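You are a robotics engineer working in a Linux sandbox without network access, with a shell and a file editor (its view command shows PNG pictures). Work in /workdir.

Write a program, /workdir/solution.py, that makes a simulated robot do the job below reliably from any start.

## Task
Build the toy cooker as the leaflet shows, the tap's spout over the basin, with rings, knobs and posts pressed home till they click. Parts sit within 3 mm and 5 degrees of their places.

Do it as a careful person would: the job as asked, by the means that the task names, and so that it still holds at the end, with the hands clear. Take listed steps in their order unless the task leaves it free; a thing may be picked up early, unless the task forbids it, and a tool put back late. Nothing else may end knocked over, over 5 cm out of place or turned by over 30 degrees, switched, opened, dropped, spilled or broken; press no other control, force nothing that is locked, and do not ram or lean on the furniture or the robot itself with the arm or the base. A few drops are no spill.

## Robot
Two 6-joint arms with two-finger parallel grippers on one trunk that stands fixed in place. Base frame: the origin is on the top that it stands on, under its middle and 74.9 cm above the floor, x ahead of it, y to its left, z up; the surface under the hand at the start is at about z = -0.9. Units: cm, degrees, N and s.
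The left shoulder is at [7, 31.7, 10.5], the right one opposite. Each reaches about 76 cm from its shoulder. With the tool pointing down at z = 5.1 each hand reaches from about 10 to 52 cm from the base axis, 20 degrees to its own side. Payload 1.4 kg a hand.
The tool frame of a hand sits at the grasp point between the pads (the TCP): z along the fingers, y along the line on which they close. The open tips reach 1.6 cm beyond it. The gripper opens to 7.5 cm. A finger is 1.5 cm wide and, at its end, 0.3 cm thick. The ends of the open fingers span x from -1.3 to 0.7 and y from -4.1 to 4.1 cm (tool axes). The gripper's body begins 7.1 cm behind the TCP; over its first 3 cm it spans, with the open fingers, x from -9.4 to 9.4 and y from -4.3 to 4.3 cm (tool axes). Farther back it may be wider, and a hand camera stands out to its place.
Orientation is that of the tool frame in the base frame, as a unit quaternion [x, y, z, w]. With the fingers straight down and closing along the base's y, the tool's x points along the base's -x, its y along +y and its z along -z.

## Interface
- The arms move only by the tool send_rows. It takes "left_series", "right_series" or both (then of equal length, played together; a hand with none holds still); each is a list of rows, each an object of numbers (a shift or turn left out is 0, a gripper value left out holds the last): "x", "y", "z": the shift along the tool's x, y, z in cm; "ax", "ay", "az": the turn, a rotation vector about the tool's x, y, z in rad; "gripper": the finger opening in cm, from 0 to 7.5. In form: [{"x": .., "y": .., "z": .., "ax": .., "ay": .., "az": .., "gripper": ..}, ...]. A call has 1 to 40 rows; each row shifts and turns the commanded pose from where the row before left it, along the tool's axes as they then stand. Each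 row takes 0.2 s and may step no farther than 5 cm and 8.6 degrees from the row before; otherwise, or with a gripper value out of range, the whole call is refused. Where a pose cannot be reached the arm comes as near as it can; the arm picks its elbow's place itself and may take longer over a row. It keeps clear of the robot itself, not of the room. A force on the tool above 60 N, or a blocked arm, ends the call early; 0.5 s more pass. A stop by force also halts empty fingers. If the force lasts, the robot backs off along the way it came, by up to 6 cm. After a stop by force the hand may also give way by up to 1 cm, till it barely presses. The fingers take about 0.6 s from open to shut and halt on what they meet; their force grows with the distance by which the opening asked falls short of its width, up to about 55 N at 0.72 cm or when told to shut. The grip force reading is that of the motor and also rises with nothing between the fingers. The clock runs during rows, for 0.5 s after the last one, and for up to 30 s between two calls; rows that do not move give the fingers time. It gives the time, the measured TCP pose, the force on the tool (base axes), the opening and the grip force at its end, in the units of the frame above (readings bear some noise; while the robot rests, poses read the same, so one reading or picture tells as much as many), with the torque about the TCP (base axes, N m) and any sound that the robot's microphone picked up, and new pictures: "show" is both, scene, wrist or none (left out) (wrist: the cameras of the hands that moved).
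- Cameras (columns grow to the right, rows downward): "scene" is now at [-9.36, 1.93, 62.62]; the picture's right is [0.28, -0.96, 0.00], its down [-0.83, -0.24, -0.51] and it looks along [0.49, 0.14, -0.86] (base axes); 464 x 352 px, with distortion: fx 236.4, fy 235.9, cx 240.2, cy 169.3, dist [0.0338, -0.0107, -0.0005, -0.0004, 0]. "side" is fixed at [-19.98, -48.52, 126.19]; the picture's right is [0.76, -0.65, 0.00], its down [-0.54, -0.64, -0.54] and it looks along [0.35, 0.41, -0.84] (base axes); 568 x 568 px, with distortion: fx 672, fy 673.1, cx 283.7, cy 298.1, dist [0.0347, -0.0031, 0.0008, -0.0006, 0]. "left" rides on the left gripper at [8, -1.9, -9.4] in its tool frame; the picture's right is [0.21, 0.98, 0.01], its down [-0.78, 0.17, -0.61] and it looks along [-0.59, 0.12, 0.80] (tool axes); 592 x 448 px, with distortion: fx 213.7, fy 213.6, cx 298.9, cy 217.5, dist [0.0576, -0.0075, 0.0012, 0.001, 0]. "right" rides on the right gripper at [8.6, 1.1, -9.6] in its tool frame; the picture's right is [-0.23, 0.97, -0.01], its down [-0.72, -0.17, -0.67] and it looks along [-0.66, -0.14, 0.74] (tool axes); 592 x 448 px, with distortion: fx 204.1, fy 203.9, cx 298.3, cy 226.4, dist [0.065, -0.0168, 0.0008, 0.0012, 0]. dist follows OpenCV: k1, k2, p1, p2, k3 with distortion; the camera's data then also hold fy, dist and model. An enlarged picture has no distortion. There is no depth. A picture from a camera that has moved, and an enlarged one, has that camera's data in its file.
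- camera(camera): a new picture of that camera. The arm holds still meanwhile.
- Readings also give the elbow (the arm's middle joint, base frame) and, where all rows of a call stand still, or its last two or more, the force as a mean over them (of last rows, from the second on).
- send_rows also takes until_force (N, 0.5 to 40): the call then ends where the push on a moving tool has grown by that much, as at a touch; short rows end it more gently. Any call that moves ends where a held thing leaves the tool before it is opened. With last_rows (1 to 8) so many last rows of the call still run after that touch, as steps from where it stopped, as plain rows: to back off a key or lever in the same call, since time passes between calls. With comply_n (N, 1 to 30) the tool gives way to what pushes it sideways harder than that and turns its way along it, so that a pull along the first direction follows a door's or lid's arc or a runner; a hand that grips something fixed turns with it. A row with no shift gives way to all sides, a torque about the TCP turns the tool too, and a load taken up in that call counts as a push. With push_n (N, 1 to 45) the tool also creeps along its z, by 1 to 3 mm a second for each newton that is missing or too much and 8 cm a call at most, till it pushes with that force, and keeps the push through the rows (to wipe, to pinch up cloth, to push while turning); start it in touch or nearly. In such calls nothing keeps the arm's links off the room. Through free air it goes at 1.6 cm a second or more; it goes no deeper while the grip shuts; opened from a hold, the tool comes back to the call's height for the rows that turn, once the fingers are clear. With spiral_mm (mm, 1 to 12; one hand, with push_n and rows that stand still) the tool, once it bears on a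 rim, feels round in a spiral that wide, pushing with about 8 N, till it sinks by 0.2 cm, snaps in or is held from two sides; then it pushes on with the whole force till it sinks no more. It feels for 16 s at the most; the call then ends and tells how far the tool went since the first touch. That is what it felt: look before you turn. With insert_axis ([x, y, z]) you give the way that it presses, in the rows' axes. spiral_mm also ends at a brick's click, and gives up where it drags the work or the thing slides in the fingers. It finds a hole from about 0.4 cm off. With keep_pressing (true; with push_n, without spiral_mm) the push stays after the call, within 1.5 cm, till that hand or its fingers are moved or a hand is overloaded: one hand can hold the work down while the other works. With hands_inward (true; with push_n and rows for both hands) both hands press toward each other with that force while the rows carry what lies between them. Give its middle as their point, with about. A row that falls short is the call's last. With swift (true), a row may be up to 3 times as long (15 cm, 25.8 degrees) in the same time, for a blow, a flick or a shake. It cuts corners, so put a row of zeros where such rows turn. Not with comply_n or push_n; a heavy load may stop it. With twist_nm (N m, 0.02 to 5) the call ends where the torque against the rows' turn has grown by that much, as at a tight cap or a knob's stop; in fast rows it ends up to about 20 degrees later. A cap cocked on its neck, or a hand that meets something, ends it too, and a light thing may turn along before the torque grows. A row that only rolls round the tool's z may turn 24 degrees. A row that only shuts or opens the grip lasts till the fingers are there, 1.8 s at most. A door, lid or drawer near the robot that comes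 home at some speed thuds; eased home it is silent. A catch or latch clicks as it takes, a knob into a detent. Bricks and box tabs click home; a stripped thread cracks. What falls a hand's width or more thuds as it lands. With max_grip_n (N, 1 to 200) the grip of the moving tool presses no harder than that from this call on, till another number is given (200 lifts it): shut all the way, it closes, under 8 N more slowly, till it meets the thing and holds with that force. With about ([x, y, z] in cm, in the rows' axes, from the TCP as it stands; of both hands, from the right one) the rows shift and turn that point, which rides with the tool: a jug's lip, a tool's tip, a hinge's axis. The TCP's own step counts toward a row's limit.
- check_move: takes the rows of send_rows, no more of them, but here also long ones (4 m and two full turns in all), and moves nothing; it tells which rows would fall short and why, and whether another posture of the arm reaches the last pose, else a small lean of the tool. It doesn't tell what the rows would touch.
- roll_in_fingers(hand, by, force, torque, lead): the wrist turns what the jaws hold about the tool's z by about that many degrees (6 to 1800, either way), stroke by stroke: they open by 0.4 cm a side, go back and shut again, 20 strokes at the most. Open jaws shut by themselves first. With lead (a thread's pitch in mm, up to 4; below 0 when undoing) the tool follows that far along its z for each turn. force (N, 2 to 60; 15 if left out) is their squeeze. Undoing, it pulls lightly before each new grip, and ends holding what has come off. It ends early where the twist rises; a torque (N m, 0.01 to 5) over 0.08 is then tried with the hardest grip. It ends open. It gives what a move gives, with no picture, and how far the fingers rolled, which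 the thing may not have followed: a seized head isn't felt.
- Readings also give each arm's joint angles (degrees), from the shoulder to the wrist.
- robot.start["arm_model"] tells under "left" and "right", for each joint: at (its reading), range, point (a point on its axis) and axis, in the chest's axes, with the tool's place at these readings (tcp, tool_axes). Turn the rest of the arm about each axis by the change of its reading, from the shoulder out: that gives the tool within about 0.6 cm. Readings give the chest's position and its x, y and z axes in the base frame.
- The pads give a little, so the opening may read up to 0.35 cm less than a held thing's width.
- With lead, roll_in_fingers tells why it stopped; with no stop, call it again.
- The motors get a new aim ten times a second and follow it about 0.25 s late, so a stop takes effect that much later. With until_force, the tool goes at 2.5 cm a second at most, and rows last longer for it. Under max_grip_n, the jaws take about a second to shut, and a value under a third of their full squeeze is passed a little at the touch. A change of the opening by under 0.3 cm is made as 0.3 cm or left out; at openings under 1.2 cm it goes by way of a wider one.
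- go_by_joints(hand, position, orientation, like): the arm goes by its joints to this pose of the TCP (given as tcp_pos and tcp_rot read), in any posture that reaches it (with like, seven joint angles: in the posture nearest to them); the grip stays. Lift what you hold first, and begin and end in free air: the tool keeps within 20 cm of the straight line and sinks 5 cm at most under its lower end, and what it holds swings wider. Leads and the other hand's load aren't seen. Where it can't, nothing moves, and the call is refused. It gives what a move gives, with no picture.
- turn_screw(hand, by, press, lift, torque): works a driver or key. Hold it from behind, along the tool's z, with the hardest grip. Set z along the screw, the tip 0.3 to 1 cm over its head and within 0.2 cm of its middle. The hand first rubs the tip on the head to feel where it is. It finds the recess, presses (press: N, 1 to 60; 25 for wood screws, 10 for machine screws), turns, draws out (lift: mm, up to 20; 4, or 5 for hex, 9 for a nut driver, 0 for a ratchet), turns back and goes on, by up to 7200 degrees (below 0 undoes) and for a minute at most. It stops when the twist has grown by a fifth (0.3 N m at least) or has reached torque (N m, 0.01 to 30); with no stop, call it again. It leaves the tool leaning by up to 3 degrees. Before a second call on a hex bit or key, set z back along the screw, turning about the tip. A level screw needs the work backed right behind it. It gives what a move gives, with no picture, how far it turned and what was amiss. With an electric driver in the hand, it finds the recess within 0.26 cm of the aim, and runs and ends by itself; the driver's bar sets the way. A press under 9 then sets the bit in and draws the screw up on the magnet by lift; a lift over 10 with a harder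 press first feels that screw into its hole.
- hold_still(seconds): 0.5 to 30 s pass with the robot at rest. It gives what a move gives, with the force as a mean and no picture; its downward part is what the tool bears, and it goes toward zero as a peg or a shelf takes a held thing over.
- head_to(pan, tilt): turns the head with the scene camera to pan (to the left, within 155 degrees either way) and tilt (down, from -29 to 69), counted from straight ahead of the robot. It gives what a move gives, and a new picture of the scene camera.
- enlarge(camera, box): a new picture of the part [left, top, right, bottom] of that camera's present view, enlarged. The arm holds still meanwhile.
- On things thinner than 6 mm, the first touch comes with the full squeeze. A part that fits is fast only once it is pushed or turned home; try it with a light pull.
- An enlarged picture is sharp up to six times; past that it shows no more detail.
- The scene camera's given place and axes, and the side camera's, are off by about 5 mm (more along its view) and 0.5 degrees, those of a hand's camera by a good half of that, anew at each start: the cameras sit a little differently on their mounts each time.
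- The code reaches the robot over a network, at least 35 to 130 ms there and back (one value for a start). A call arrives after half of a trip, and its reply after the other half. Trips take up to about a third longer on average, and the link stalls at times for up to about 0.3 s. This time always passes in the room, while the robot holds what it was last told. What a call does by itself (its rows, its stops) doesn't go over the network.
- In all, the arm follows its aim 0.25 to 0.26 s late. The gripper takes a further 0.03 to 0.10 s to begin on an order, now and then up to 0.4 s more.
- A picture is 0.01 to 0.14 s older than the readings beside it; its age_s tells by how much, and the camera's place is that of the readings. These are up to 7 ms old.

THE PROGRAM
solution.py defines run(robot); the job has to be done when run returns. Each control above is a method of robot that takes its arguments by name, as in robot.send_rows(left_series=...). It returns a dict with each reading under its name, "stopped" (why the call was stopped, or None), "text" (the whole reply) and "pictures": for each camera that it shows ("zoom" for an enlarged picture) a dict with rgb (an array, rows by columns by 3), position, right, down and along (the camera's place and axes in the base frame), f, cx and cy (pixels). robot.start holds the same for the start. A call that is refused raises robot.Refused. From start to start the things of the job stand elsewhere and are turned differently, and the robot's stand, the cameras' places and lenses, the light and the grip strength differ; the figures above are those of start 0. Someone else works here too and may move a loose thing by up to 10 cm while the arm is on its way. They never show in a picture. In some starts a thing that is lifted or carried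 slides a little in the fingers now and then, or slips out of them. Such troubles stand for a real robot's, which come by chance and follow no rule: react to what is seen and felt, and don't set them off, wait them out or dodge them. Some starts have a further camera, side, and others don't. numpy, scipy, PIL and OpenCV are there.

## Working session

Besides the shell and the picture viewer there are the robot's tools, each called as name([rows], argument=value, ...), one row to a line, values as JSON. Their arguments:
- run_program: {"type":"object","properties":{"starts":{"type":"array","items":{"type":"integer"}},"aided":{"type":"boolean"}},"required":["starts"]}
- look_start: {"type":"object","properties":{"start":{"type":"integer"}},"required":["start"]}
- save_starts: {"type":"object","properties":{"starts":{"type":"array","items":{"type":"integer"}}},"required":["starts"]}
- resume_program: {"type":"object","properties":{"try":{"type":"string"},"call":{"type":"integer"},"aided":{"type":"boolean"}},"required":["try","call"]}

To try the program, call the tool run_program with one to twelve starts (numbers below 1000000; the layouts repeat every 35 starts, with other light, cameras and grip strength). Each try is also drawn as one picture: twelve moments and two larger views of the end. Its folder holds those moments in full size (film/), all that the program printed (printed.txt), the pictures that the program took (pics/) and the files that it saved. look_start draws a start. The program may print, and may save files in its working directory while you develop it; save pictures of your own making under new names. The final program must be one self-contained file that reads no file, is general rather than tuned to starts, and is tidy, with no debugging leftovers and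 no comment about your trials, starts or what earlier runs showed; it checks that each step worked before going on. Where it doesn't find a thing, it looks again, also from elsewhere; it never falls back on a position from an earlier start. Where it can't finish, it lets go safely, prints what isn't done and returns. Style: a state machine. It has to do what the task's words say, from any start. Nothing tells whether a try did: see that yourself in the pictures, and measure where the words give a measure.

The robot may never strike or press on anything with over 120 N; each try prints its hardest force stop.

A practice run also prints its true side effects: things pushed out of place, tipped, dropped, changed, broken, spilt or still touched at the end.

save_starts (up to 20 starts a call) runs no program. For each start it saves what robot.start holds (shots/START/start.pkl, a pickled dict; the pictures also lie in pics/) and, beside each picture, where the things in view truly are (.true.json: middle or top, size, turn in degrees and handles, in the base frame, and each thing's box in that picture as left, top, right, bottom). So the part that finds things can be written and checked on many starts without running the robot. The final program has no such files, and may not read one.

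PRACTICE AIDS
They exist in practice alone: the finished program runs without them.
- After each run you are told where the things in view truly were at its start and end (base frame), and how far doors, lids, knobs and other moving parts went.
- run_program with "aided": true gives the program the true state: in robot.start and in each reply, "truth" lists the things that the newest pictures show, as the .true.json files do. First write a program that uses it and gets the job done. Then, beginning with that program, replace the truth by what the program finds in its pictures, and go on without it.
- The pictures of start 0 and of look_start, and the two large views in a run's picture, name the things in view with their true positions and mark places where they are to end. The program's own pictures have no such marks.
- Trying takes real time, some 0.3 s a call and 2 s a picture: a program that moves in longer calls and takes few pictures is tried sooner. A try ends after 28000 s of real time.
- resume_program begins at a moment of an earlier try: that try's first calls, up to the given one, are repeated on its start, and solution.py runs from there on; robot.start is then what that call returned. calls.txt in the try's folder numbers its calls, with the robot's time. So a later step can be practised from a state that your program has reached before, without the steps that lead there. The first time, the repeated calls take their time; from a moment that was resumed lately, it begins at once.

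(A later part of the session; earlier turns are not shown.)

```bash
cd /workdir; wc -l src/*
```

```text
   207 src/a_base.py
   333 src/b_parts.py
   314 src/c_vision.py
   345 src/d_arm.py
   525 src/e_plan.py
   324 src/f_survey.py
   311 src/g_hands.py
   317 src/z_job.py
  2676 total
```

```bash
cd /workdir && cat src/g_hands.py
```

```text
# ---------------------------------------------------------------- handling the parts

def misfit(thing, pose):
    """How far a part is off a pose: sideways, upward, and by what angle."""
    miss = untwist(inverse(pose) @ thing.kind.nearest_twin(thing.pose, pose))
    return length(miss[:2]), miss[2], length(miss[3:])


def askew(pictures, thing):
    """The plays of pictures of a thing that other cameras than the working hand's have taken."""
    return [Play([picture], thing.pose, 0.25, 0.3) for picture in pictures]


class Handling:
    """The skills of the hands, each of which measures before it acts and checks what it did."""

    def __init__(self, room, head, planner):
        self.room, self.head, self.planner = room, head, planner

    def plays(self, anchor, arm, reach):
        """How the block or the rest may be off with all in it, as an arm sees it."""
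        group = self.room.group(anchor)
        return [Play(group, arm.tool, 0.1, 0.15), sliding(group, reach, 3.5 * reach, 0)]

    # -- taking a part

    def locate(self, arm, thing):
        """Measures, from close by, a thing that is to be taken; the rest and the posts in it are measured as one."""
        room = self.room
        anchor = thing if thing.place == "table" else room.named("rest")[0] if thing.place == "rest" else room.block
        fixed = [anchor] + [post for post in room.named("post") if post.place == thing.place == "rest"]
        loose = [thing] * (thing.place == "socket")
        pictures = [arm.zoom(thing.corners, 2.0)] + ([] if thing is anchor else [arm.look()])
        overview = [self.head.zoom(anchor.corners, 3)] if anchor.kind.large else []
        for doubt, least in (1, 0.5), (3, 0.45), (1, 0.35):
            if thing is anchor:
                plays = [sliding(room.group(thing), 0.45 * doubt, 20 * doubt / thing.kind.radius, 0.15)]
            else:
                plays = self.plays(anchor, arm, 0.35 * doubt) + [leaning(t, doubt ** 2 / 10, doubt ** 2) for t in loose]
            fit = Fit(pictures + overview, fixed + loose, plays + askew(overview, anchor), room.things)
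            fit.search(fixed, 6 + doubt).search(loose or fixed, 4 + doubt, 400 * doubt).polish()
            quality = max(fit.merit(t) + fit.quality(t) for t in loose or fixed if t in (thing, anchor)) / 2
            note("locate", thing.kind.name, "q %.2f c %.2f" % (quality, fit.colour(thing)), change(fit, thing), ["%.2f" % fit.quality(t) for t in fit.things]); overlay(fit, "%03d_locate" % pictures[0].call); self.fit = fit  #D
            if quality > least and (thing is not anchor or fit.colour(thing) > 0.05):
                return
            fit.undo()
        room.lose(loose if loose and fit.quality(anchor) > 0.5 else room.group(anchor))
        raise Trouble(f"the {thing.kind.name} is not where it was")

    def grasp(self, arm, thing, grasp):
        """Brings the open fingers round a thing, measuring it twice on the way, and shuts them."""
        hold, expected = thing.kind.grasps[grasp], thing.pose
        arm.set_jaws(jaw_room(thing.kind, grasp, True))
        arm.hover(thing.pose @ hold @ shift(z=-3.5))
        self.locate(arm, thing)
        cost = self.planner.posture_costs(arm, thing.pose @ hold[None], arm.opening, [thing])
        if np.dot(gap(expected, thing.pose), (1, 4)) > (3.5 if np.isfinite(cost) else 1):
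            raise Trouble(f"the {thing.kind.name} has moved")
        arm.descend(thing.pose @ hold @ shift(z=-3.5))
        arm.slide(thing.pose @ hold @ shift(z=-2))
        arm.settle(0.15, 1)
        expected = thing.middle
        self.locate(arm, thing)
        if length(thing.middle - expected) > 1.2:
            raise Trouble(f"the {thing.kind.name} has moved")
        deeper = 0.2 * ((thing.kind.name, thing.place) == ("tap", "table"))     # its thin pipe lies low
        arm.slide(shift(z=-deeper) @ thing.pose @ hold)
        arm.settle(0.1, 3)
        note("at grasp", untwist(inverse(thing.pose @ hold) @ arm.tool) / np.repeat((1, DEG), 3))  #D
        if gap(arm.tool, arm.target)[0] > 0.6:
            raise Trouble(f"the fingers do not get down to the {thing.kind.name}")
        arm.set_jaws(0, thing.kind.squeeze)
        note("width", arm.opening, "%.2f" % thing.kind.widths[grasp], untwist(inverse(thing.pose @ hold) @ arm.tool) / np.repeat((1, DEG), 3))  #D

    def take(self, thing, move):
        arm, kind, thing.pose = move.arm, thing.kind, move.source
        self.grasp(arm, thing, move.grasp)
        if arm.opening < 0.15:
            self.room.lose([thing])
        if arm.opening < 0.15 or abs(arm.opening - kind.widths[move.grasp]) > 0.45:
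            raise Trouble(f"the fingers did not get hold of the {kind.name}")
        miss = untwist(inverse(arm.tool) @ thing.pose @ kind.grasps[move.grasp]) * (1, 0, 1, 0, 1, 0)
        grasp, tool = kind.settles[move.grasp], arm.target
        thing.origin, thing.goal = Spot(thing.pose, thing.place, self.room.lift_for(thing)), move.target
        arm.pick_up(thing, grasp, twist(miss) @ inverse(kind.grasps[grasp]))
        arm.slide(shift(z=thing.origin.lift) @ tool, 0.6)
        arm.rise(2)
        if thing.origin.place == "rest" and not self.rest_stays(arm):
            arm.slide(tool, 0.4)
            self.let_go(arm, *thing.origin[:2])
            raise Trouble(f"the {kind.name} sticks in the rest")

    def rest_stays(self, arm):
        """Whether the rest still stands on the table, as far as the cameras can tell."""
        rest = self.room.named("rest")[0]
        pictures = [arm.look(), self.head.zoom(rest.corners, 3)]
        plays = self.plays(rest, arm, 0.4) + askew(pictures[1:], rest)
        fit = Fit(pictures, [rest], plays, self.room.things).search([rest], 7).polish()
        note("rest stays %.2f" % fit.quality(rest), len(fit.matches[rest]), change(fit, rest)); overlay(fit, "%03d_stays" % pictures[0].call)  #D
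        if fit.quality(rest) < 0.45:
            fit.undo()
        return fit.quality(rest) > 0.36 or not fit.shows(rest)

    def open_up(self, arm):
        arm.set_jaws(arm.opening + 1.2)
        way = joints_for(arm.base, arm.target @ shift(z=-np.linspace(0.3, 4, 12)))
        arm.follow(np.vstack([arm.aim, way[np.isfinite(way).all(1)]]), 1.0)

    def let_go(self, arm, pose, place):
        arm.load.pose, arm.load.place, arm.load = pose, place, None
        self.open_up(arm)

    def withdraw(self, arm):
        """Frees an arm from whatever it was at, and finds out whether it still holds its part."""
        thing = arm.load
        if thing:
            arm.set_jaws(0, thing.kind.squeeze)
            if arm.has_lost_load:
                arm.load, thing.fallen = None, True
                self.room.lose([thing], thing.origin[:2], (thing.goal.pose, thing.goal.place.replace("home", "socket")))
        arm.relax()
        if not thing:
            self.open_up(arm)
        arm.rise(4)
        arm.resync()

    def nudge(self, thing, arm, first, last):
        """Pushes a part over the table with the fingertips."""
        arm.set_jaws(NUDGE_OPENING)
        arm.hover(shift(z=3) @ first)
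        arm.descend(shift(z=1) @ first)
        arm.settle(0.15, 2)
        arm.slide(first)
        self.room.lose([thing])
        arm.slide(last, 0.6)
        arm.slide(blend(last, first, 0.1))

    def slide_block(self, arm, grasp, pose):
        """Pinches the block by a wall of the basin's hole and slides it to a pose; if it lags, takes hold anew."""
        block = self.room.block
        for _ in range(3):
            steps = int(np.dot(gap(block.pose, pose), (1, 15)) / 1.5)
            if steps == 0:
                break
            self.grasp(arm, block, grasp)
            if arm.opening < 2.5:
                raise Trouble("the fingers have no hold of the block")
            pose[2, 3], before = block.pose[2, 3], arm.tool
            way = blend(block.pose, pose, np.minimum(np.arange(1, steps + 4) / steps, 1))
            arm.haul(shift(z=0.4) @ way @ inverse(block.pose) @ arm.target, 6)
            arm.relax()
            moved = arm.tool @ inverse(before) @ block.pose
            block.pose = shift(*moved[:2, 3], pose[2, 3]) @ turn(Z, heading(moved))
            self.open_up(arm)
            self.locate(arm, block)
            note("drag", untwist(inverse(pose) @ block.pose)[[0, 1, 5]] / (1, 1, DEG))  #D

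    # -- putting it down

    def guides(self, kind):
        """The parts on the block that take a part of this kind."""
        return [post for post in self.room.named("post") if post.place == "home" and kind.name in ("board", "plank")]

    def seat_for(self, kind, on_block):
        """Where a part has to go, which for the board and the plank follows the tops of the posts."""
        block, posts = self.room.block, self.guides(kind)
        if len(posts) < 2:
            return block.pose @ on_block
        left, right = sorted(((inverse(block.pose) @ post.pose @ shift(z=POST["shoulder"] * kind.scale))[:3, 3]
                              for post in posts), key=lambda top: top[0])
        middle = shift(*(left + right)[:2] / 2) @ turn(Z, np.arctan2(*(right - left)[1::-1]))
        return block.pose @ middle @ shift(*-on_block[:2, 3]) @ on_block

    def bring_camera(self, arm, points):
        """Takes a hand's camera to where it sees these points from the side, past the other arm."""
        other = self.room.other(arm)
        postures, eyes, seen = self.planner.lookouts(arm, points, 50, 20000)
        centres, radii = other.balls(other.q[None], other.opening)
        merits = [(row & ~behind_balls(points - eye, centres[0] - eye, radii + 1)).mean()
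                  - (length(eye - points[0]) + eye[2]) / 150 for eye, row in zip(eyes, seen)]
        if max(merits, default=0) > 0.1:
            arm.travel(postures[np.argmax(merits)], 5)

    def fit_on_block(self, arm, thing, pictures, doubt):
        block, guides = self.room.block, self.guides(thing.kind)
        plays = self.plays(block, arm, 0.15 + 0.1 * doubt) + askew(pictures[2:], block)
        plays += [leaning(post, 0.05, 0.4) for post in guides]
        if thing.place == "hand":
            plays.append(Play([thing], arm.tool, (0.15 * doubt, 0.06, 0.15 * doubt), (0.8, 2.5 * doubt, 0.8)))
            plays += [Play([thing], thing.pose, 0, (0, 0, 0.5 * doubt ** 2))] * (thing.kind.name == "tap")
        else:
            plays.append(Play([thing], thing.pose @ shift(z=thing.kind.entry / 2), np.multiply((0.1, 0.1, 0.3), doubt),
                              1.5 * doubt))
        fit = Fit(pictures, [block, thing] + guides, plays, self.room.things)
        fit.search([block], 6).search([thing], 5 + doubt).polish(0.15)
        note("measure q %.2f %.2f n %d %d" % (fit.quality(block), fit.quality(thing), len(fit.matches[block]), len(fit.matches[thing])), "blk", change(fit, block), "part", change(fit, thing)); overlay(fit, "%03d_measure%d" % (pictures[0].call, doubt))  #D
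        return fit

    def measure(self, arm, thing, on_block):
        """Measures the block, and a part in the hand or on the block, in the same pictures."""
        block, kind, other = self.room.block, thing.kind, self.room.other(arm)
        near = np.vstack([thing.corners, carry(block.pose @ on_block, kind.corners)])
        pictures = [arm.look(), arm.zoom(near[near[:, 2] < near[:, 2].min() + 13], 1.5), self.head.zoom(near, 3)]
        if not other.stowed:
            pictures.append(other.zoom(near, 3))
        fit = self.fit_on_block(arm, thing, pictures, 1)
        if min(fit.quality(block), fit.quality(thing)) < 0.6:           # one of them may have slid
            values = fit.undo()
            wide = self.fit_on_block(arm, thing, pictures, 4)
            if wide.quality(block) + wide.quality(thing) > fit.quality(block) + fit.quality(thing) + 0.07:
                fit, values = wide, wide.values
            fit.adopt(values)
        if fit.quality(block) < 0.45:
            fit.undo()
            self.room.lose(self.room.group(block))
            raise Trouble("the block is not where it was")
        if fit.quality(thing) < 0.38 and fit.shows(thing) and not thing.clicked:
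            fit.undo()
            raise Trouble(f"the {kind.name} is not seen where it should be")
        if thing.place == "hand":
            arm.grip = inverse(arm.tool) @ thing.pose
        return misfit(thing, self.seat_for(kind, on_block))

    def put_down(self, arm, pose, place="table"):
        thing = arm.load
        arm.hover(shift(z=3) @ pose @ inverse(arm.grip))
        arm.descend(shift(z=2) @ pose @ inverse(arm.grip))
        for _ in range(8):
            if arm.held_up < 0.45:
                arm.step_down(np.clip(thing.pose[2, 3] - pose[2, 3], 0.35, 0.8))
        self.let_go(arm, pose, place)

    def enter(self, arm, seat):
        """Lowers the part onto its seat, the more slowly the more it strays; tells whether it went in."""
        thing, mouth = arm.load, shift(z=arm.load.kind.entry) @ seat
        feet = thing.kind.corners[:8] * (not thing.kind.round, 0, 0)
        arm.slide(shift(z=thing.kind.headroom - 0.15) @ mouth @ inverse(arm.grip), 0.4)
        for _ in range(45):
            height = thing.pose[2, 3] - mouth[2, 3]
            astray = length((carry(thing.pose, feet) - carry(mouth, feet))[:, :2]).max()
            note("  enter", untwist(inverse(mouth) @ thing.pose) / np.repeat((1, DEG), 3), "%.2f" % arm.held_up, arm.force)  #D
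            if height < -0.45 or arm.held_up > 0.5:
                break
            if astray > 1.5:
                raise Trouble(f"the {thing.kind.name} does not get over its seat")
            arm.step_down(0.3 if height < 0.1 else 0.07 if astray > 0.08 else 0.18)
        if -0.45 < height < 0.3:
            arm.urge(thing.pose[:3, 3], height + 0.5)
        return thing.pose[2, 3] - mouth[2, 3] < -0.45

    def push_home(self, arm, on_block, clicks):
        """Lowers the part, and presses it if it has to click; tells whether it is far enough in to be let go."""
        thing, kind, seat = arm.load, arm.load.kind, self.room.block.pose @ on_block
        for _ in range(30):
            height = thing.pose[2, 3] - seat[2, 3] - kind.drop
            note("  lower", untwist(inverse(seat) @ thing.pose) / np.repeat((1, DEG), 3), "%.2f" % arm.held_up, arm.force)  #D
            if height < 0 or arm.held_up > 1.4 or arm.clicks > clicks:
                break
            arm.step_down(np.clip(height, 0.3, 0.8))
        if kind.clicks and arm.clicks == clicks:
            arm.bear_down(thing.pose[:3, 3], CLICK_FORCE)
        arm.relax()
        thing.clicked = arm.clicks > clicks
        return thing.clicked or all(np.less(self.measure(arm, thing, on_block), (0.35, kind.drop + 0.6, 6 * DEG)))

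    def insert(self, arm, on_block):
        """Puts the part in at a pose on the block; where it does not go in, it is tried a little to each side."""
        thing, kind, above = arm.load, arm.load.kind, shift(z=arm.load.kind.entry + arm.load.kind.headroom)
        arm.hover(above @ self.seat_for(kind, on_block) @ inverse(arm.grip), 4)
        arm.settle(0.3, 1)
        self.measure(arm, thing, on_block)
        for attempt, aside in enumerate([(0, 0)] * 2 + list(0.16 * halo(UP, 5)[:, :2])):
            arm.descend(above @ self.seat_for(kind, on_block) @ inverse(arm.grip))
            if attempt == (0 if kind.name == "tap" else 1):
                self.bring_camera(self.room.other(arm), thing.corners[:8])
            self.measure(arm, thing, on_block)
            seat, clicks = self.seat_for(kind, on_block), arm.clicks
            if (self.enter(arm, shift(*aside) @ seat) or arm.clicks > clicks) and self.push_home(arm, on_block, clicks):
                self.let_go(arm, self.seat_for(kind, on_block), "socket")
                return
            arm.relax()
            arm.slide(shift(z=(above @ seat - thing.pose)[2, 3]) @ arm.target)
            arm.rise(1)
        raise Trouble(f"the {kind.name} does not go in")

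    def press_in_grip(self, thing, move):
        """Takes hold of a part where it stands, and presses it down."""
        arm, clicks, thing.pose = move.arm, move.arm.clicks, move.source
        self.grasp(arm, thing, move.grasp)
        if abs(arm.opening - thing.kind.widths[move.grasp]) < 0.45:
            arm.bear_down(thing.middle, CLICK_FORCE)
            thing.clicked = arm.clicks > clicks
            arm.relax()
        self.open_up(arm)

    def press(self, thing, arm, tool):
        """Presses a part down with the shut fingers, which touch it at that pose."""
        clicks = arm.clicks
        arm.rise(3)
        arm.hover(shift(z=1.5) @ tool, 4)
        arm.set_jaws(0)
        arm.descend(shift(z=1.5) @ tool)
        for _ in range(16):
            if arm.held_up < 1.0:
                arm.step_down(0.4)
        arm.bear_down((arm.tool @ shift(z=FINGER_TIP))[:3, 3], CLICK_FORCE if thing.kind.clicks else 20)
        thing.clicked |= arm.clicks > clicks
        arm.relax()
        arm.rise(4)
```

```bash
cd /workdir && cat src/z_job.py
```

```text
# ---------------------------------------------------------------- the job

State = Enum("State", "PARK ORIENT CALIBRATE SURVEY EXPLORE REVIEW ARRANGE CHOOSE NUDGE TAKE PLACE CHECK PRESS "
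                      "RECOVER GIVE_UP DONE")


class Job:
    """The state machine: each state is a method that does its work and returns the next state."""
    PATIENCE = 8                                        # troubles in one step before the job is given up

    def __init__(self, robot):
        self.robot, self.room = robot, Room()
        self.room.arms = [Arm(robot, self.room, side) for side in ARM_BASES]
        self.head = Head(robot, self.room)
        self.finder, self.planner = Finder(self.room), Planner(self.room)
        self.handling = Handling(self.room, self.head, self.planner)
        self.kinds, self.views, self.troubles, self.searches = {}, [], 0, 0
        self.done = {}                                  # the part that each finished step has put in
        self.stand, self.slides = None, 0               # where the block is to be slid, and how often it has been
        self.step, self.thing, self.move, self.on_block, self.presses = None, None, None, None, 0
        self.state = State.PARK

    @property
    def steps(self):
        return [step for step in STEPS if step not in self.done]

    def run(self):
        while self.state is not State.DONE:
            snapshot(self)  #D
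            try:
                self.state = getattr(self, self.state.name.lower())()
            except (Trouble, self.robot.Refused) as trouble:
                note("TROUBLE", trouble)  #D
                print(f"{self.state.name.lower()}: {str(trouble)[:100]}")
                self.troubles += 1
                if self.state in (State.TAKE, State.PLACE, State.CHECK):
                    self.thing.shunned[self.move.arm, self.move.grasp] += 1
                self.state = State.RECOVER if self.troubles < self.PATIENCE else State.GIVE_UP

    def stow(self, but=None):
        """Folds the empty arms out of the way; one that holds a part waits over where it took it."""
        for arm in self.room.arms:
            if arm is not but and not arm.stowed:
                if arm.load:
                    arm.hover(shift(z=4) @ arm.load.origin.pose @ inverse(arm.grip))
                else:
                    arm.rise(3)
                    arm.travel(STOWED)
                    arm.resync()

    def look_behind_arms(self):
        """Has the head look for what is missing where the folded arms hide the table."""
        for arm in self.room.arms:
            q = REACHING_ACROSS[arm.side]
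            if self.room.missing and not arm.load and self.room.clearance(arm, q[None], arm.opening) > 5:
                arm.travel(q, 5)
                self.finder.refuted = {}
                self.finder.find_missing(self.head.look_round([-q[0] / DEG]), self.head)
                arm.travel(STOWED, 5)

    # -- getting to know the place

    def park(self):
        """Lifts both hands clear of whatever they start next to, and folds the arms out of the head's view."""
        for arm in self.room.arms:
            arm.rise(12)
            for q in np.r_[arm.aim[0], STOWED[1:3], arm.aim[3:]], STOWED:
                arm.swing(np.linspace(arm.aim, q, 60))
            arm.resync()
        return State.ORIENT

    def orient(self):
        """Finds the table and the large things, well enough to move about."""
        room, finder = self.room, self.finder
        self.stow()
        views = self.head.look_round()
        finder.map_table(views)
        room.things = []
        for make in (make_block, make_leaflet):
            finder.find_sized(make, views, self.head)
        room.missing = [filled_rest(make_kinds(room.block.kind.scale))]
        finder.find_missing(views, self.head)
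        self.look_behind_arms()
        finder.map_clutter(views)
        return State.CALIBRATE

    def calibrate(self):
        """Looks at the block from many sides to learn how far the readings are off, and how large the toy is."""
        room, block = self.room, self.room.block
        calibration = Calibration(room, self.head, block)
        calibration.check(0, 0)
        for arm in room.arms:
            for q in calibration.postures(arm, self.planner, 10):
                arm.travel(q, 5)
                seen = len(calibration.sightings[arm])
                picture = arm.look() if seen < 2 else arm.zoom(block.corners, 2.5)
                if not calibration.add(arm, picture, 0.4 + 1.6 / (seen + 1), 0.8 + 2.7 / (seen + 1)):
                    arm.travel(STOWED, 5)
                    calibration.check(0, 0)
            arm.travel(STOWED, 5)
            if len(calibration.sightings[arm]) < 7:
                raise Trouble(f"the {arm.side} hand's camera has not seen the block often enough")
        for pan, tilt in (40, 10), (-40, 10), (0, -15):
            calibration.check(pan, tilt)
        calibration.weed_out()
        for arm in room.arms: note(arm.side, arm.offsets / DEG, arm.mount_error[:3], untwist(inverse(arm.given_base) @ arm.base) / np.repeat((1, DEG), 3), arm.backlash / DEG)  #D
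        note("chi", (calibration.misses(calibration.values)[len(calibration.values):].reshape(-1, 6) ** 2).sum(1).round(0), "L", block.kind.scale * 27, room.table)  #D
        self.kinds = make_kinds(block.kind.scale)
        rest = filled_rest(self.kinds)
        rest[0].haunts = [(shift(z=room.table - old.pose[2, 3]) @ old.pose, "table") for old in room.named("rest")]
        room.missing = [rest] + [[Thing(self.kinds[name])] for name, _ in STEPS if name not in ("post", "board")]
        room.things, self.finder.refuted = [block], {}
        return State.SURVEY

    def survey(self):
        """Checks that everything still is where it was, and looks for what is missing."""
        room, finder = self.room, self.finder
        self.stow()
        self.views = self.head.look_round([5])
        for thing in room.at("table"):
            if thing.kind.name in self.kinds and not finder.confirm(room.group(thing), self.views[0], self.head):
                room.lose(room.group(thing))
        if room.missing:
            self.views += self.head.look_round([50, -50])
            if not room.named("leaflet"):
                finder.map_table(self.views)
                finder.find_sized(make_leaflet, self.views, self.head)
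            finder.find_missing(self.views, self.head)
            finder.map_clutter(self.views)
        if not room.missing:
            self.searches = 0
        wanted = ["block"] + [name for name, _ in self.steps[:1]]
        urgent = any(thing.kind.name in wanted for group in room.missing for thing in group)
        return State.EXPLORE if room.missing and self.searches < (3 if urgent else 1) else State.REVIEW

    def explore(self):
        """Looks for what is still missing with the hands' cameras, first where the head cannot see."""
        room, finder, lookouts = self.room, self.finder, []
        self.searches += 1
        self.look_behind_arms()
        cells = finder.cells(3.5) + (0, 0, 0.5)
        unseen = np.where(room.concealed(cells, self.views[0].pose[None, :3, 3])
                          | self.views[0].behind_robot(carry(inverse(self.views[0].pose), cells)), 1, 0.05)
        for arm in room.arms:
            if room.missing and not arm.load:
                postures, _, seen = self.planner.lookouts(arm, cells, 42, 1500)
                lookouts += [(arm, q, row) for q, row in zip(postures, seen)]
        for _ in range(12):
            if room.missing and lookouts:
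                arm, q, seen = max(lookouts, key=lambda lookout: unseen @ lookout[2])
                unseen[seen] *= 0.03
                self.stow(but=arm)
                arm.travel(q, 5)
                finder.find_missing([arm.look()], arm)
        self.stow()
        finder.map_clutter(self.views)
        finder.refuted = {}
        return State.REVIEW

    def review(self):
        """Looks whether the parts that no click holds are still in place; a doubtful one is checked from close by."""
        room, steps = self.room, {part: step for step, part in self.done.items() if not part.clicked}
        if not steps or room.at("socket", "hand"):
            return State.ARRANGE
        picture = self.head.zoom(np.vstack([thing.corners for thing in room.group(room.block)]), 1)
        for part, showing in self.finder.showing(list(steps)[::-1], picture).items():
            note("  review", part.kind.name, "%.2f %.2f" % (showing, part.showing))  #D
            if showing < 0.62 * part.showing:
                arm = min(room.arms, key=lambda arm: abs(length(arm.base[:3, 3] - part.middle) - 40))
                self.handling.bring_camera(arm, part.corners + (0, 0, 2.5))
                self.step, self.thing, self.move, self.presses = steps[part], part, Move(arm, 0, None, None), 0
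                self.on_block = shift(*np.multiply(self.step[1], part.kind.scale))
                del self.done[self.step]
                return State.CHECK
            part.showing = max(showing, part.showing)
        return State.ARRANGE

    def arrange(self):
        """Slides the bare block to where the arms can build on it, once the small parts are out of its way."""
        room, block = self.room, self.room.block
        if room.at("home", "socket", "hand") or self.slides >= 3:
            return State.CHOOSE
        if self.stand is None:
            self.stand = self.planner.better_stand(block, self.steps)
        if self.stand is None:
            return State.CHOOSE
        cost, arm, grasp, aside = self.planner.drag(block, self.stand)
        note("STAND", (self.stand - block.pose)[:2, 3], "%.0f" % np.degrees(heading(inverse(block.pose) @ self.stand)), cost, grasp, [t.kind.name for t in aside])  #D
        if aside:
            self.thing = aside[0]
            way = [Thing(block.kind, pose) for pose in blend(block.pose, self.stand, np.linspace(0, 1, 5))]
            cost, self.move = self.planner.way_aside(self.thing, way)
            if np.isfinite(cost):
                return State.TAKE
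        stand, self.stand, self.slides = self.stand, None, self.slides + 1
        if np.isfinite(cost):
            self.stow(but=arm)
            self.handling.slide_block(arm, grasp, stand)
        return State.SURVEY

    # -- one step of the leaflet

    def choose(self):
        """Picks the part, the arm and the grasp for the next step."""
        if not self.steps:
            self.stow()
            silent = [part.kind.name for part in self.done.values() if part.kind.clicks and not part.clicked]
            print("All is in place, but not clicked home: " + ", ".join(silent) if silent else "The cooker is built.")
            return State.DONE
        room, self.step, name = self.room, self.steps[0], self.steps[0][0]
        loose, goals = self.planner.open_step(self.steps)
        for thing in room.at("hand"):
            move = thing in loose and self.planner.route(thing, goals[0])[1]
            if not move or (thing.origin.place == "table" and self.troubles % 2 == 0):
                move = self.planner.way_aside(thing, [])[1]
            self.move = move or self.move._replace(target=thing.origin)
            self.on_block = inverse(room.block.pose) @ self.move.target.pose
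            return State.PLACE
        if not loose:
            raise Trouble(f"the {name} is not to be found")
        started = [thing for thing in loose if thing.place == "socket"]
        self.thing, (cost, self.move) = allot(started or loose, goals, self.planner.route)
        for tap in room.named("tap"):
            if name == "basin" and tap in room.group(room.block) and gap(tap.pose, room.block.pose)[1] < 45 * DEG:
                self.done.pop(TAP_STEP, None)           # its spout is in the basin's way
                self.thing, tap.place = tap, "socket"
                cost, self.move = self.planner.way_aside(tap, [])
        if not self.move:
            return State.NUDGE
        note("CHOSE", name, "%.1f" % cost, self.move.arm.side, self.move.grasp, self.move.target.place, "tilt %.0f" % np.degrees(np.arccos(-self.thing.kind.grasps[self.move.grasp][2, 2])))  #D
        self.on_block = inverse(room.block.pose) @ self.move.target.pose
        return State.TAKE

    def nudge(self):
        """Pushes a part that no grasp will do for to another place; failing that, looks for it anew."""
        push = self.thing.place == "table" and self.planner.nudging(self.thing)
        if push:
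            self.handling.nudge(self.thing, *push)
        elif self.thing.place == "table":
            self.room.lose([self.thing])
        raise Trouble(f"the {self.thing.kind.name} lay out of reach")

    def take(self):
        self.thing.takes += 1
        if self.thing.takes > 2 * self.PATIENCE:
            return State.GIVE_UP
        self.stow(but=self.move.arm)
        self.handling.take(self.thing, self.move)
        return State.PLACE

    def place(self):
        arm, spot = self.move.arm, self.move.target
        if spot.place in ("table", "rest"):
            self.handling.put_down(arm, spot.pose, spot.place)
        else:
            self.handling.insert(arm, self.on_block)
        self.presses = 0
        return State.CHECK if spot.place == "home" else State.SURVEY

    def check(self):
        """Measures how the part sits, and decides whether it needs pressing or has to be put in anew."""
        thing = self.thing
        thing.place, thing.showing = "socket", 0
        if thing.clicked:
            thing.place, self.done[self.step] = "home", thing
        aside, height, angle = self.handling.measure(self.move.arm, thing, self.on_block)
        note("SEATED", thing.kind.name, "%.2f %.2f %.1f" % (aside, height, angle / DEG), thing.clicked)  #D
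        leeway = 0.14 * self.presses * (thing.kind.name == "board")     # its foot is hard to see from above
        seated = aside < 0.28 + leeway and height < 0.22 + leeway and angle < 4.5 * DEG
        if thing.clicked or (seated and (self.presses == 2 or not thing.kind.clicks)):
            thing.place, self.done[self.step], self.troubles = "home", thing, 0
            thing.pose = self.handling.seat_for(thing.kind, self.on_block)
            return State.SURVEY
        if aside < 0.5 + leeway and angle < 20 * DEG and self.presses < 2:
            return State.PRESS
        raise Trouble(f"the {thing.kind.name} does not sit right")

    def press(self):
        """Presses a part with the fingertips; a post, whose top is slender, is first tried in a stronger grasp."""
        self.presses += 1
        move = self.thing.kind.name == "post" and self.presses == 1 and self.planner.gripping(self.thing)
        push = not move and self.planner.pressing(self.thing, self.move.arm)
        self.move = move or (self.move._replace(arm=push[0]) if push else self.move)
        self.stow(but=self.move.arm)
        if move:
            self.handling.press_in_grip(self.thing, move)
        elif push:
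            self.handling.press(self.thing, *push)
        return State.CHECK

    # -- when something has gone wrong

    def recover(self):
        for arm in self.room.arms:
            if not arm.stowed:
                self.handling.withdraw(arm)
        self.finder.refuted = {}
        return State.SURVEY if self.kinds else State.ORIENT

    def give_up(self):
        try:
            for arm in self.room.arms:
                if arm.load:
                    self.handling.withdraw(arm)
                if arm.load:
                    self.handling.put_down(arm, *arm.load.origin[:2])
            self.stow()
        except (Trouble, self.robot.Refused) as trouble:
            print(f"The hands could not be cleared: {trouble}")
        print("Not put in:", ", ".join(name for name, _ in self.steps))
        return State.DONE


def run(robot):
    Job(robot).run()
```

```bash
cd /workdir && grep -n "" runs/037_start244/notes.txt | sed -n '/\[691 /,/\[745 /p' | cut -c1-230 | head -60; ls runs/037_start244/ov | awk -F_ '$1>=700 && $1<=735'
```

```text
458:[691 168]   review tap 0.77 0.83
459:[691 168]   review basin 0.79 0.78
460:[691 168] == ARRANGE
461:[691 168] == CHOOSE
462:[691 168] CHOSE post 4.6 left 18 home tilt 48
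463:[691 168] == TAKE
464:[696 168] locate post q 0.80 c 0.79 [-0.07 -0.08 -0.04  0.05 -0.03  0.  ] ['0.80', '0.80']
465:[702 169] locate post q 0.86 c 0.92 [-0.07  0.02  0.05  0.    0.    0.01] ['0.79', '0.86']
466:[703 169] at grasp [-0.04  0.04 -0.02 -0.09 -0.26 -0.15]
467:[704 169] width 1.73 1.84 [-0.23  0.01  0.04 -0.03 -0.36 -0.14]
468:[709 169] rest stays 0.78 207 [ 0.1   0.03  0.01 -0.01 -0.01 -0.03]
469:[709 169] == PLACE
470:[715 170] measure q 0.71 0.15 n 46 367 blk [ 0.   -0.    0.    0.   -0.   -0.07] part [-0.05 -0.14  0.01 -0.2   0.31  0.25]
471:[715 170] measure q 0.71 0.15 n 46 372 blk [-0.04 -0.   -0.    0.   -0.   -0.11] part [-0.04 -0.15 -0.12 -0.16  0.39  0.24]
472:[715 170] TROUBLE the post is not seen where it should be
473:[715 170] == RECOVER
474:[720 170] == SURVEY
475:[725 171] confirm rest 0.73
476:[725 171] == REVIEW
477:[725 171] == ARRANGE
478:[725 171] == CHOOSE
479:[725 171] == PLACE
480:[731 171] measure q 0.71 0.12 n 46 367 blk [ 0.02 -0.02  0.   -0.   -0.   -0.09] part [-0.02 -0.06  0.   -0.23  0.18  0.32]
481:[731 172] measure q 0.71 0.26 n 46 373 blk [ 0.03 -0.02  0.   -0.   -0.   -0.11] part [-0.02 -0.06 -0.41 -0.21  0.21  0.32]
482:[731 172] TROUBLE the post is not seen where it should be
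483:[731 172] == RECOVER
484:[736 172] == SURVEY
485:[739 172] == REVIEW
486:[739 172] == ARRANGE
487:[739 172] == CHOOSE
488:[739 172] == PLACE
489:[745 173] measure q 0.74 0.08 n 54 376 blk [0.02 0.11 0.01 0.01 0.   0.06] part [-0.01  0.1  -0.01 -0.19  0.16  0.29]
700_locate_0.jpg
700_locate_1.jpg
700_locate_2.jpg
707_stays_0.jpg
707_stays_1.jpg
713_measure1_0.jpg
713_measure1_1.jpg
713_measure1_2.jpg
713_measure4_0.jpg
713_measure4_1.jpg
713_measure4_2.jpg
729_measure1_0.jpg
729_measure1_1.jpg
729_measure1_2.jpg
729_measure4_0.jpg
729_measure4_1.jpg
729_measure4_2.jpg
```

```bash
cd /workdir && d=runs/037_start244/ov; ./mm 3 520 $d/700_locate_0.jpg $d/707_stays_0.jpg $d/707_stays_1.jpg $d/713_measure1_0.jpg $d/713_measure1_1.jpg $d/713_measure1_2.jpg
```

```text
(no output)
```

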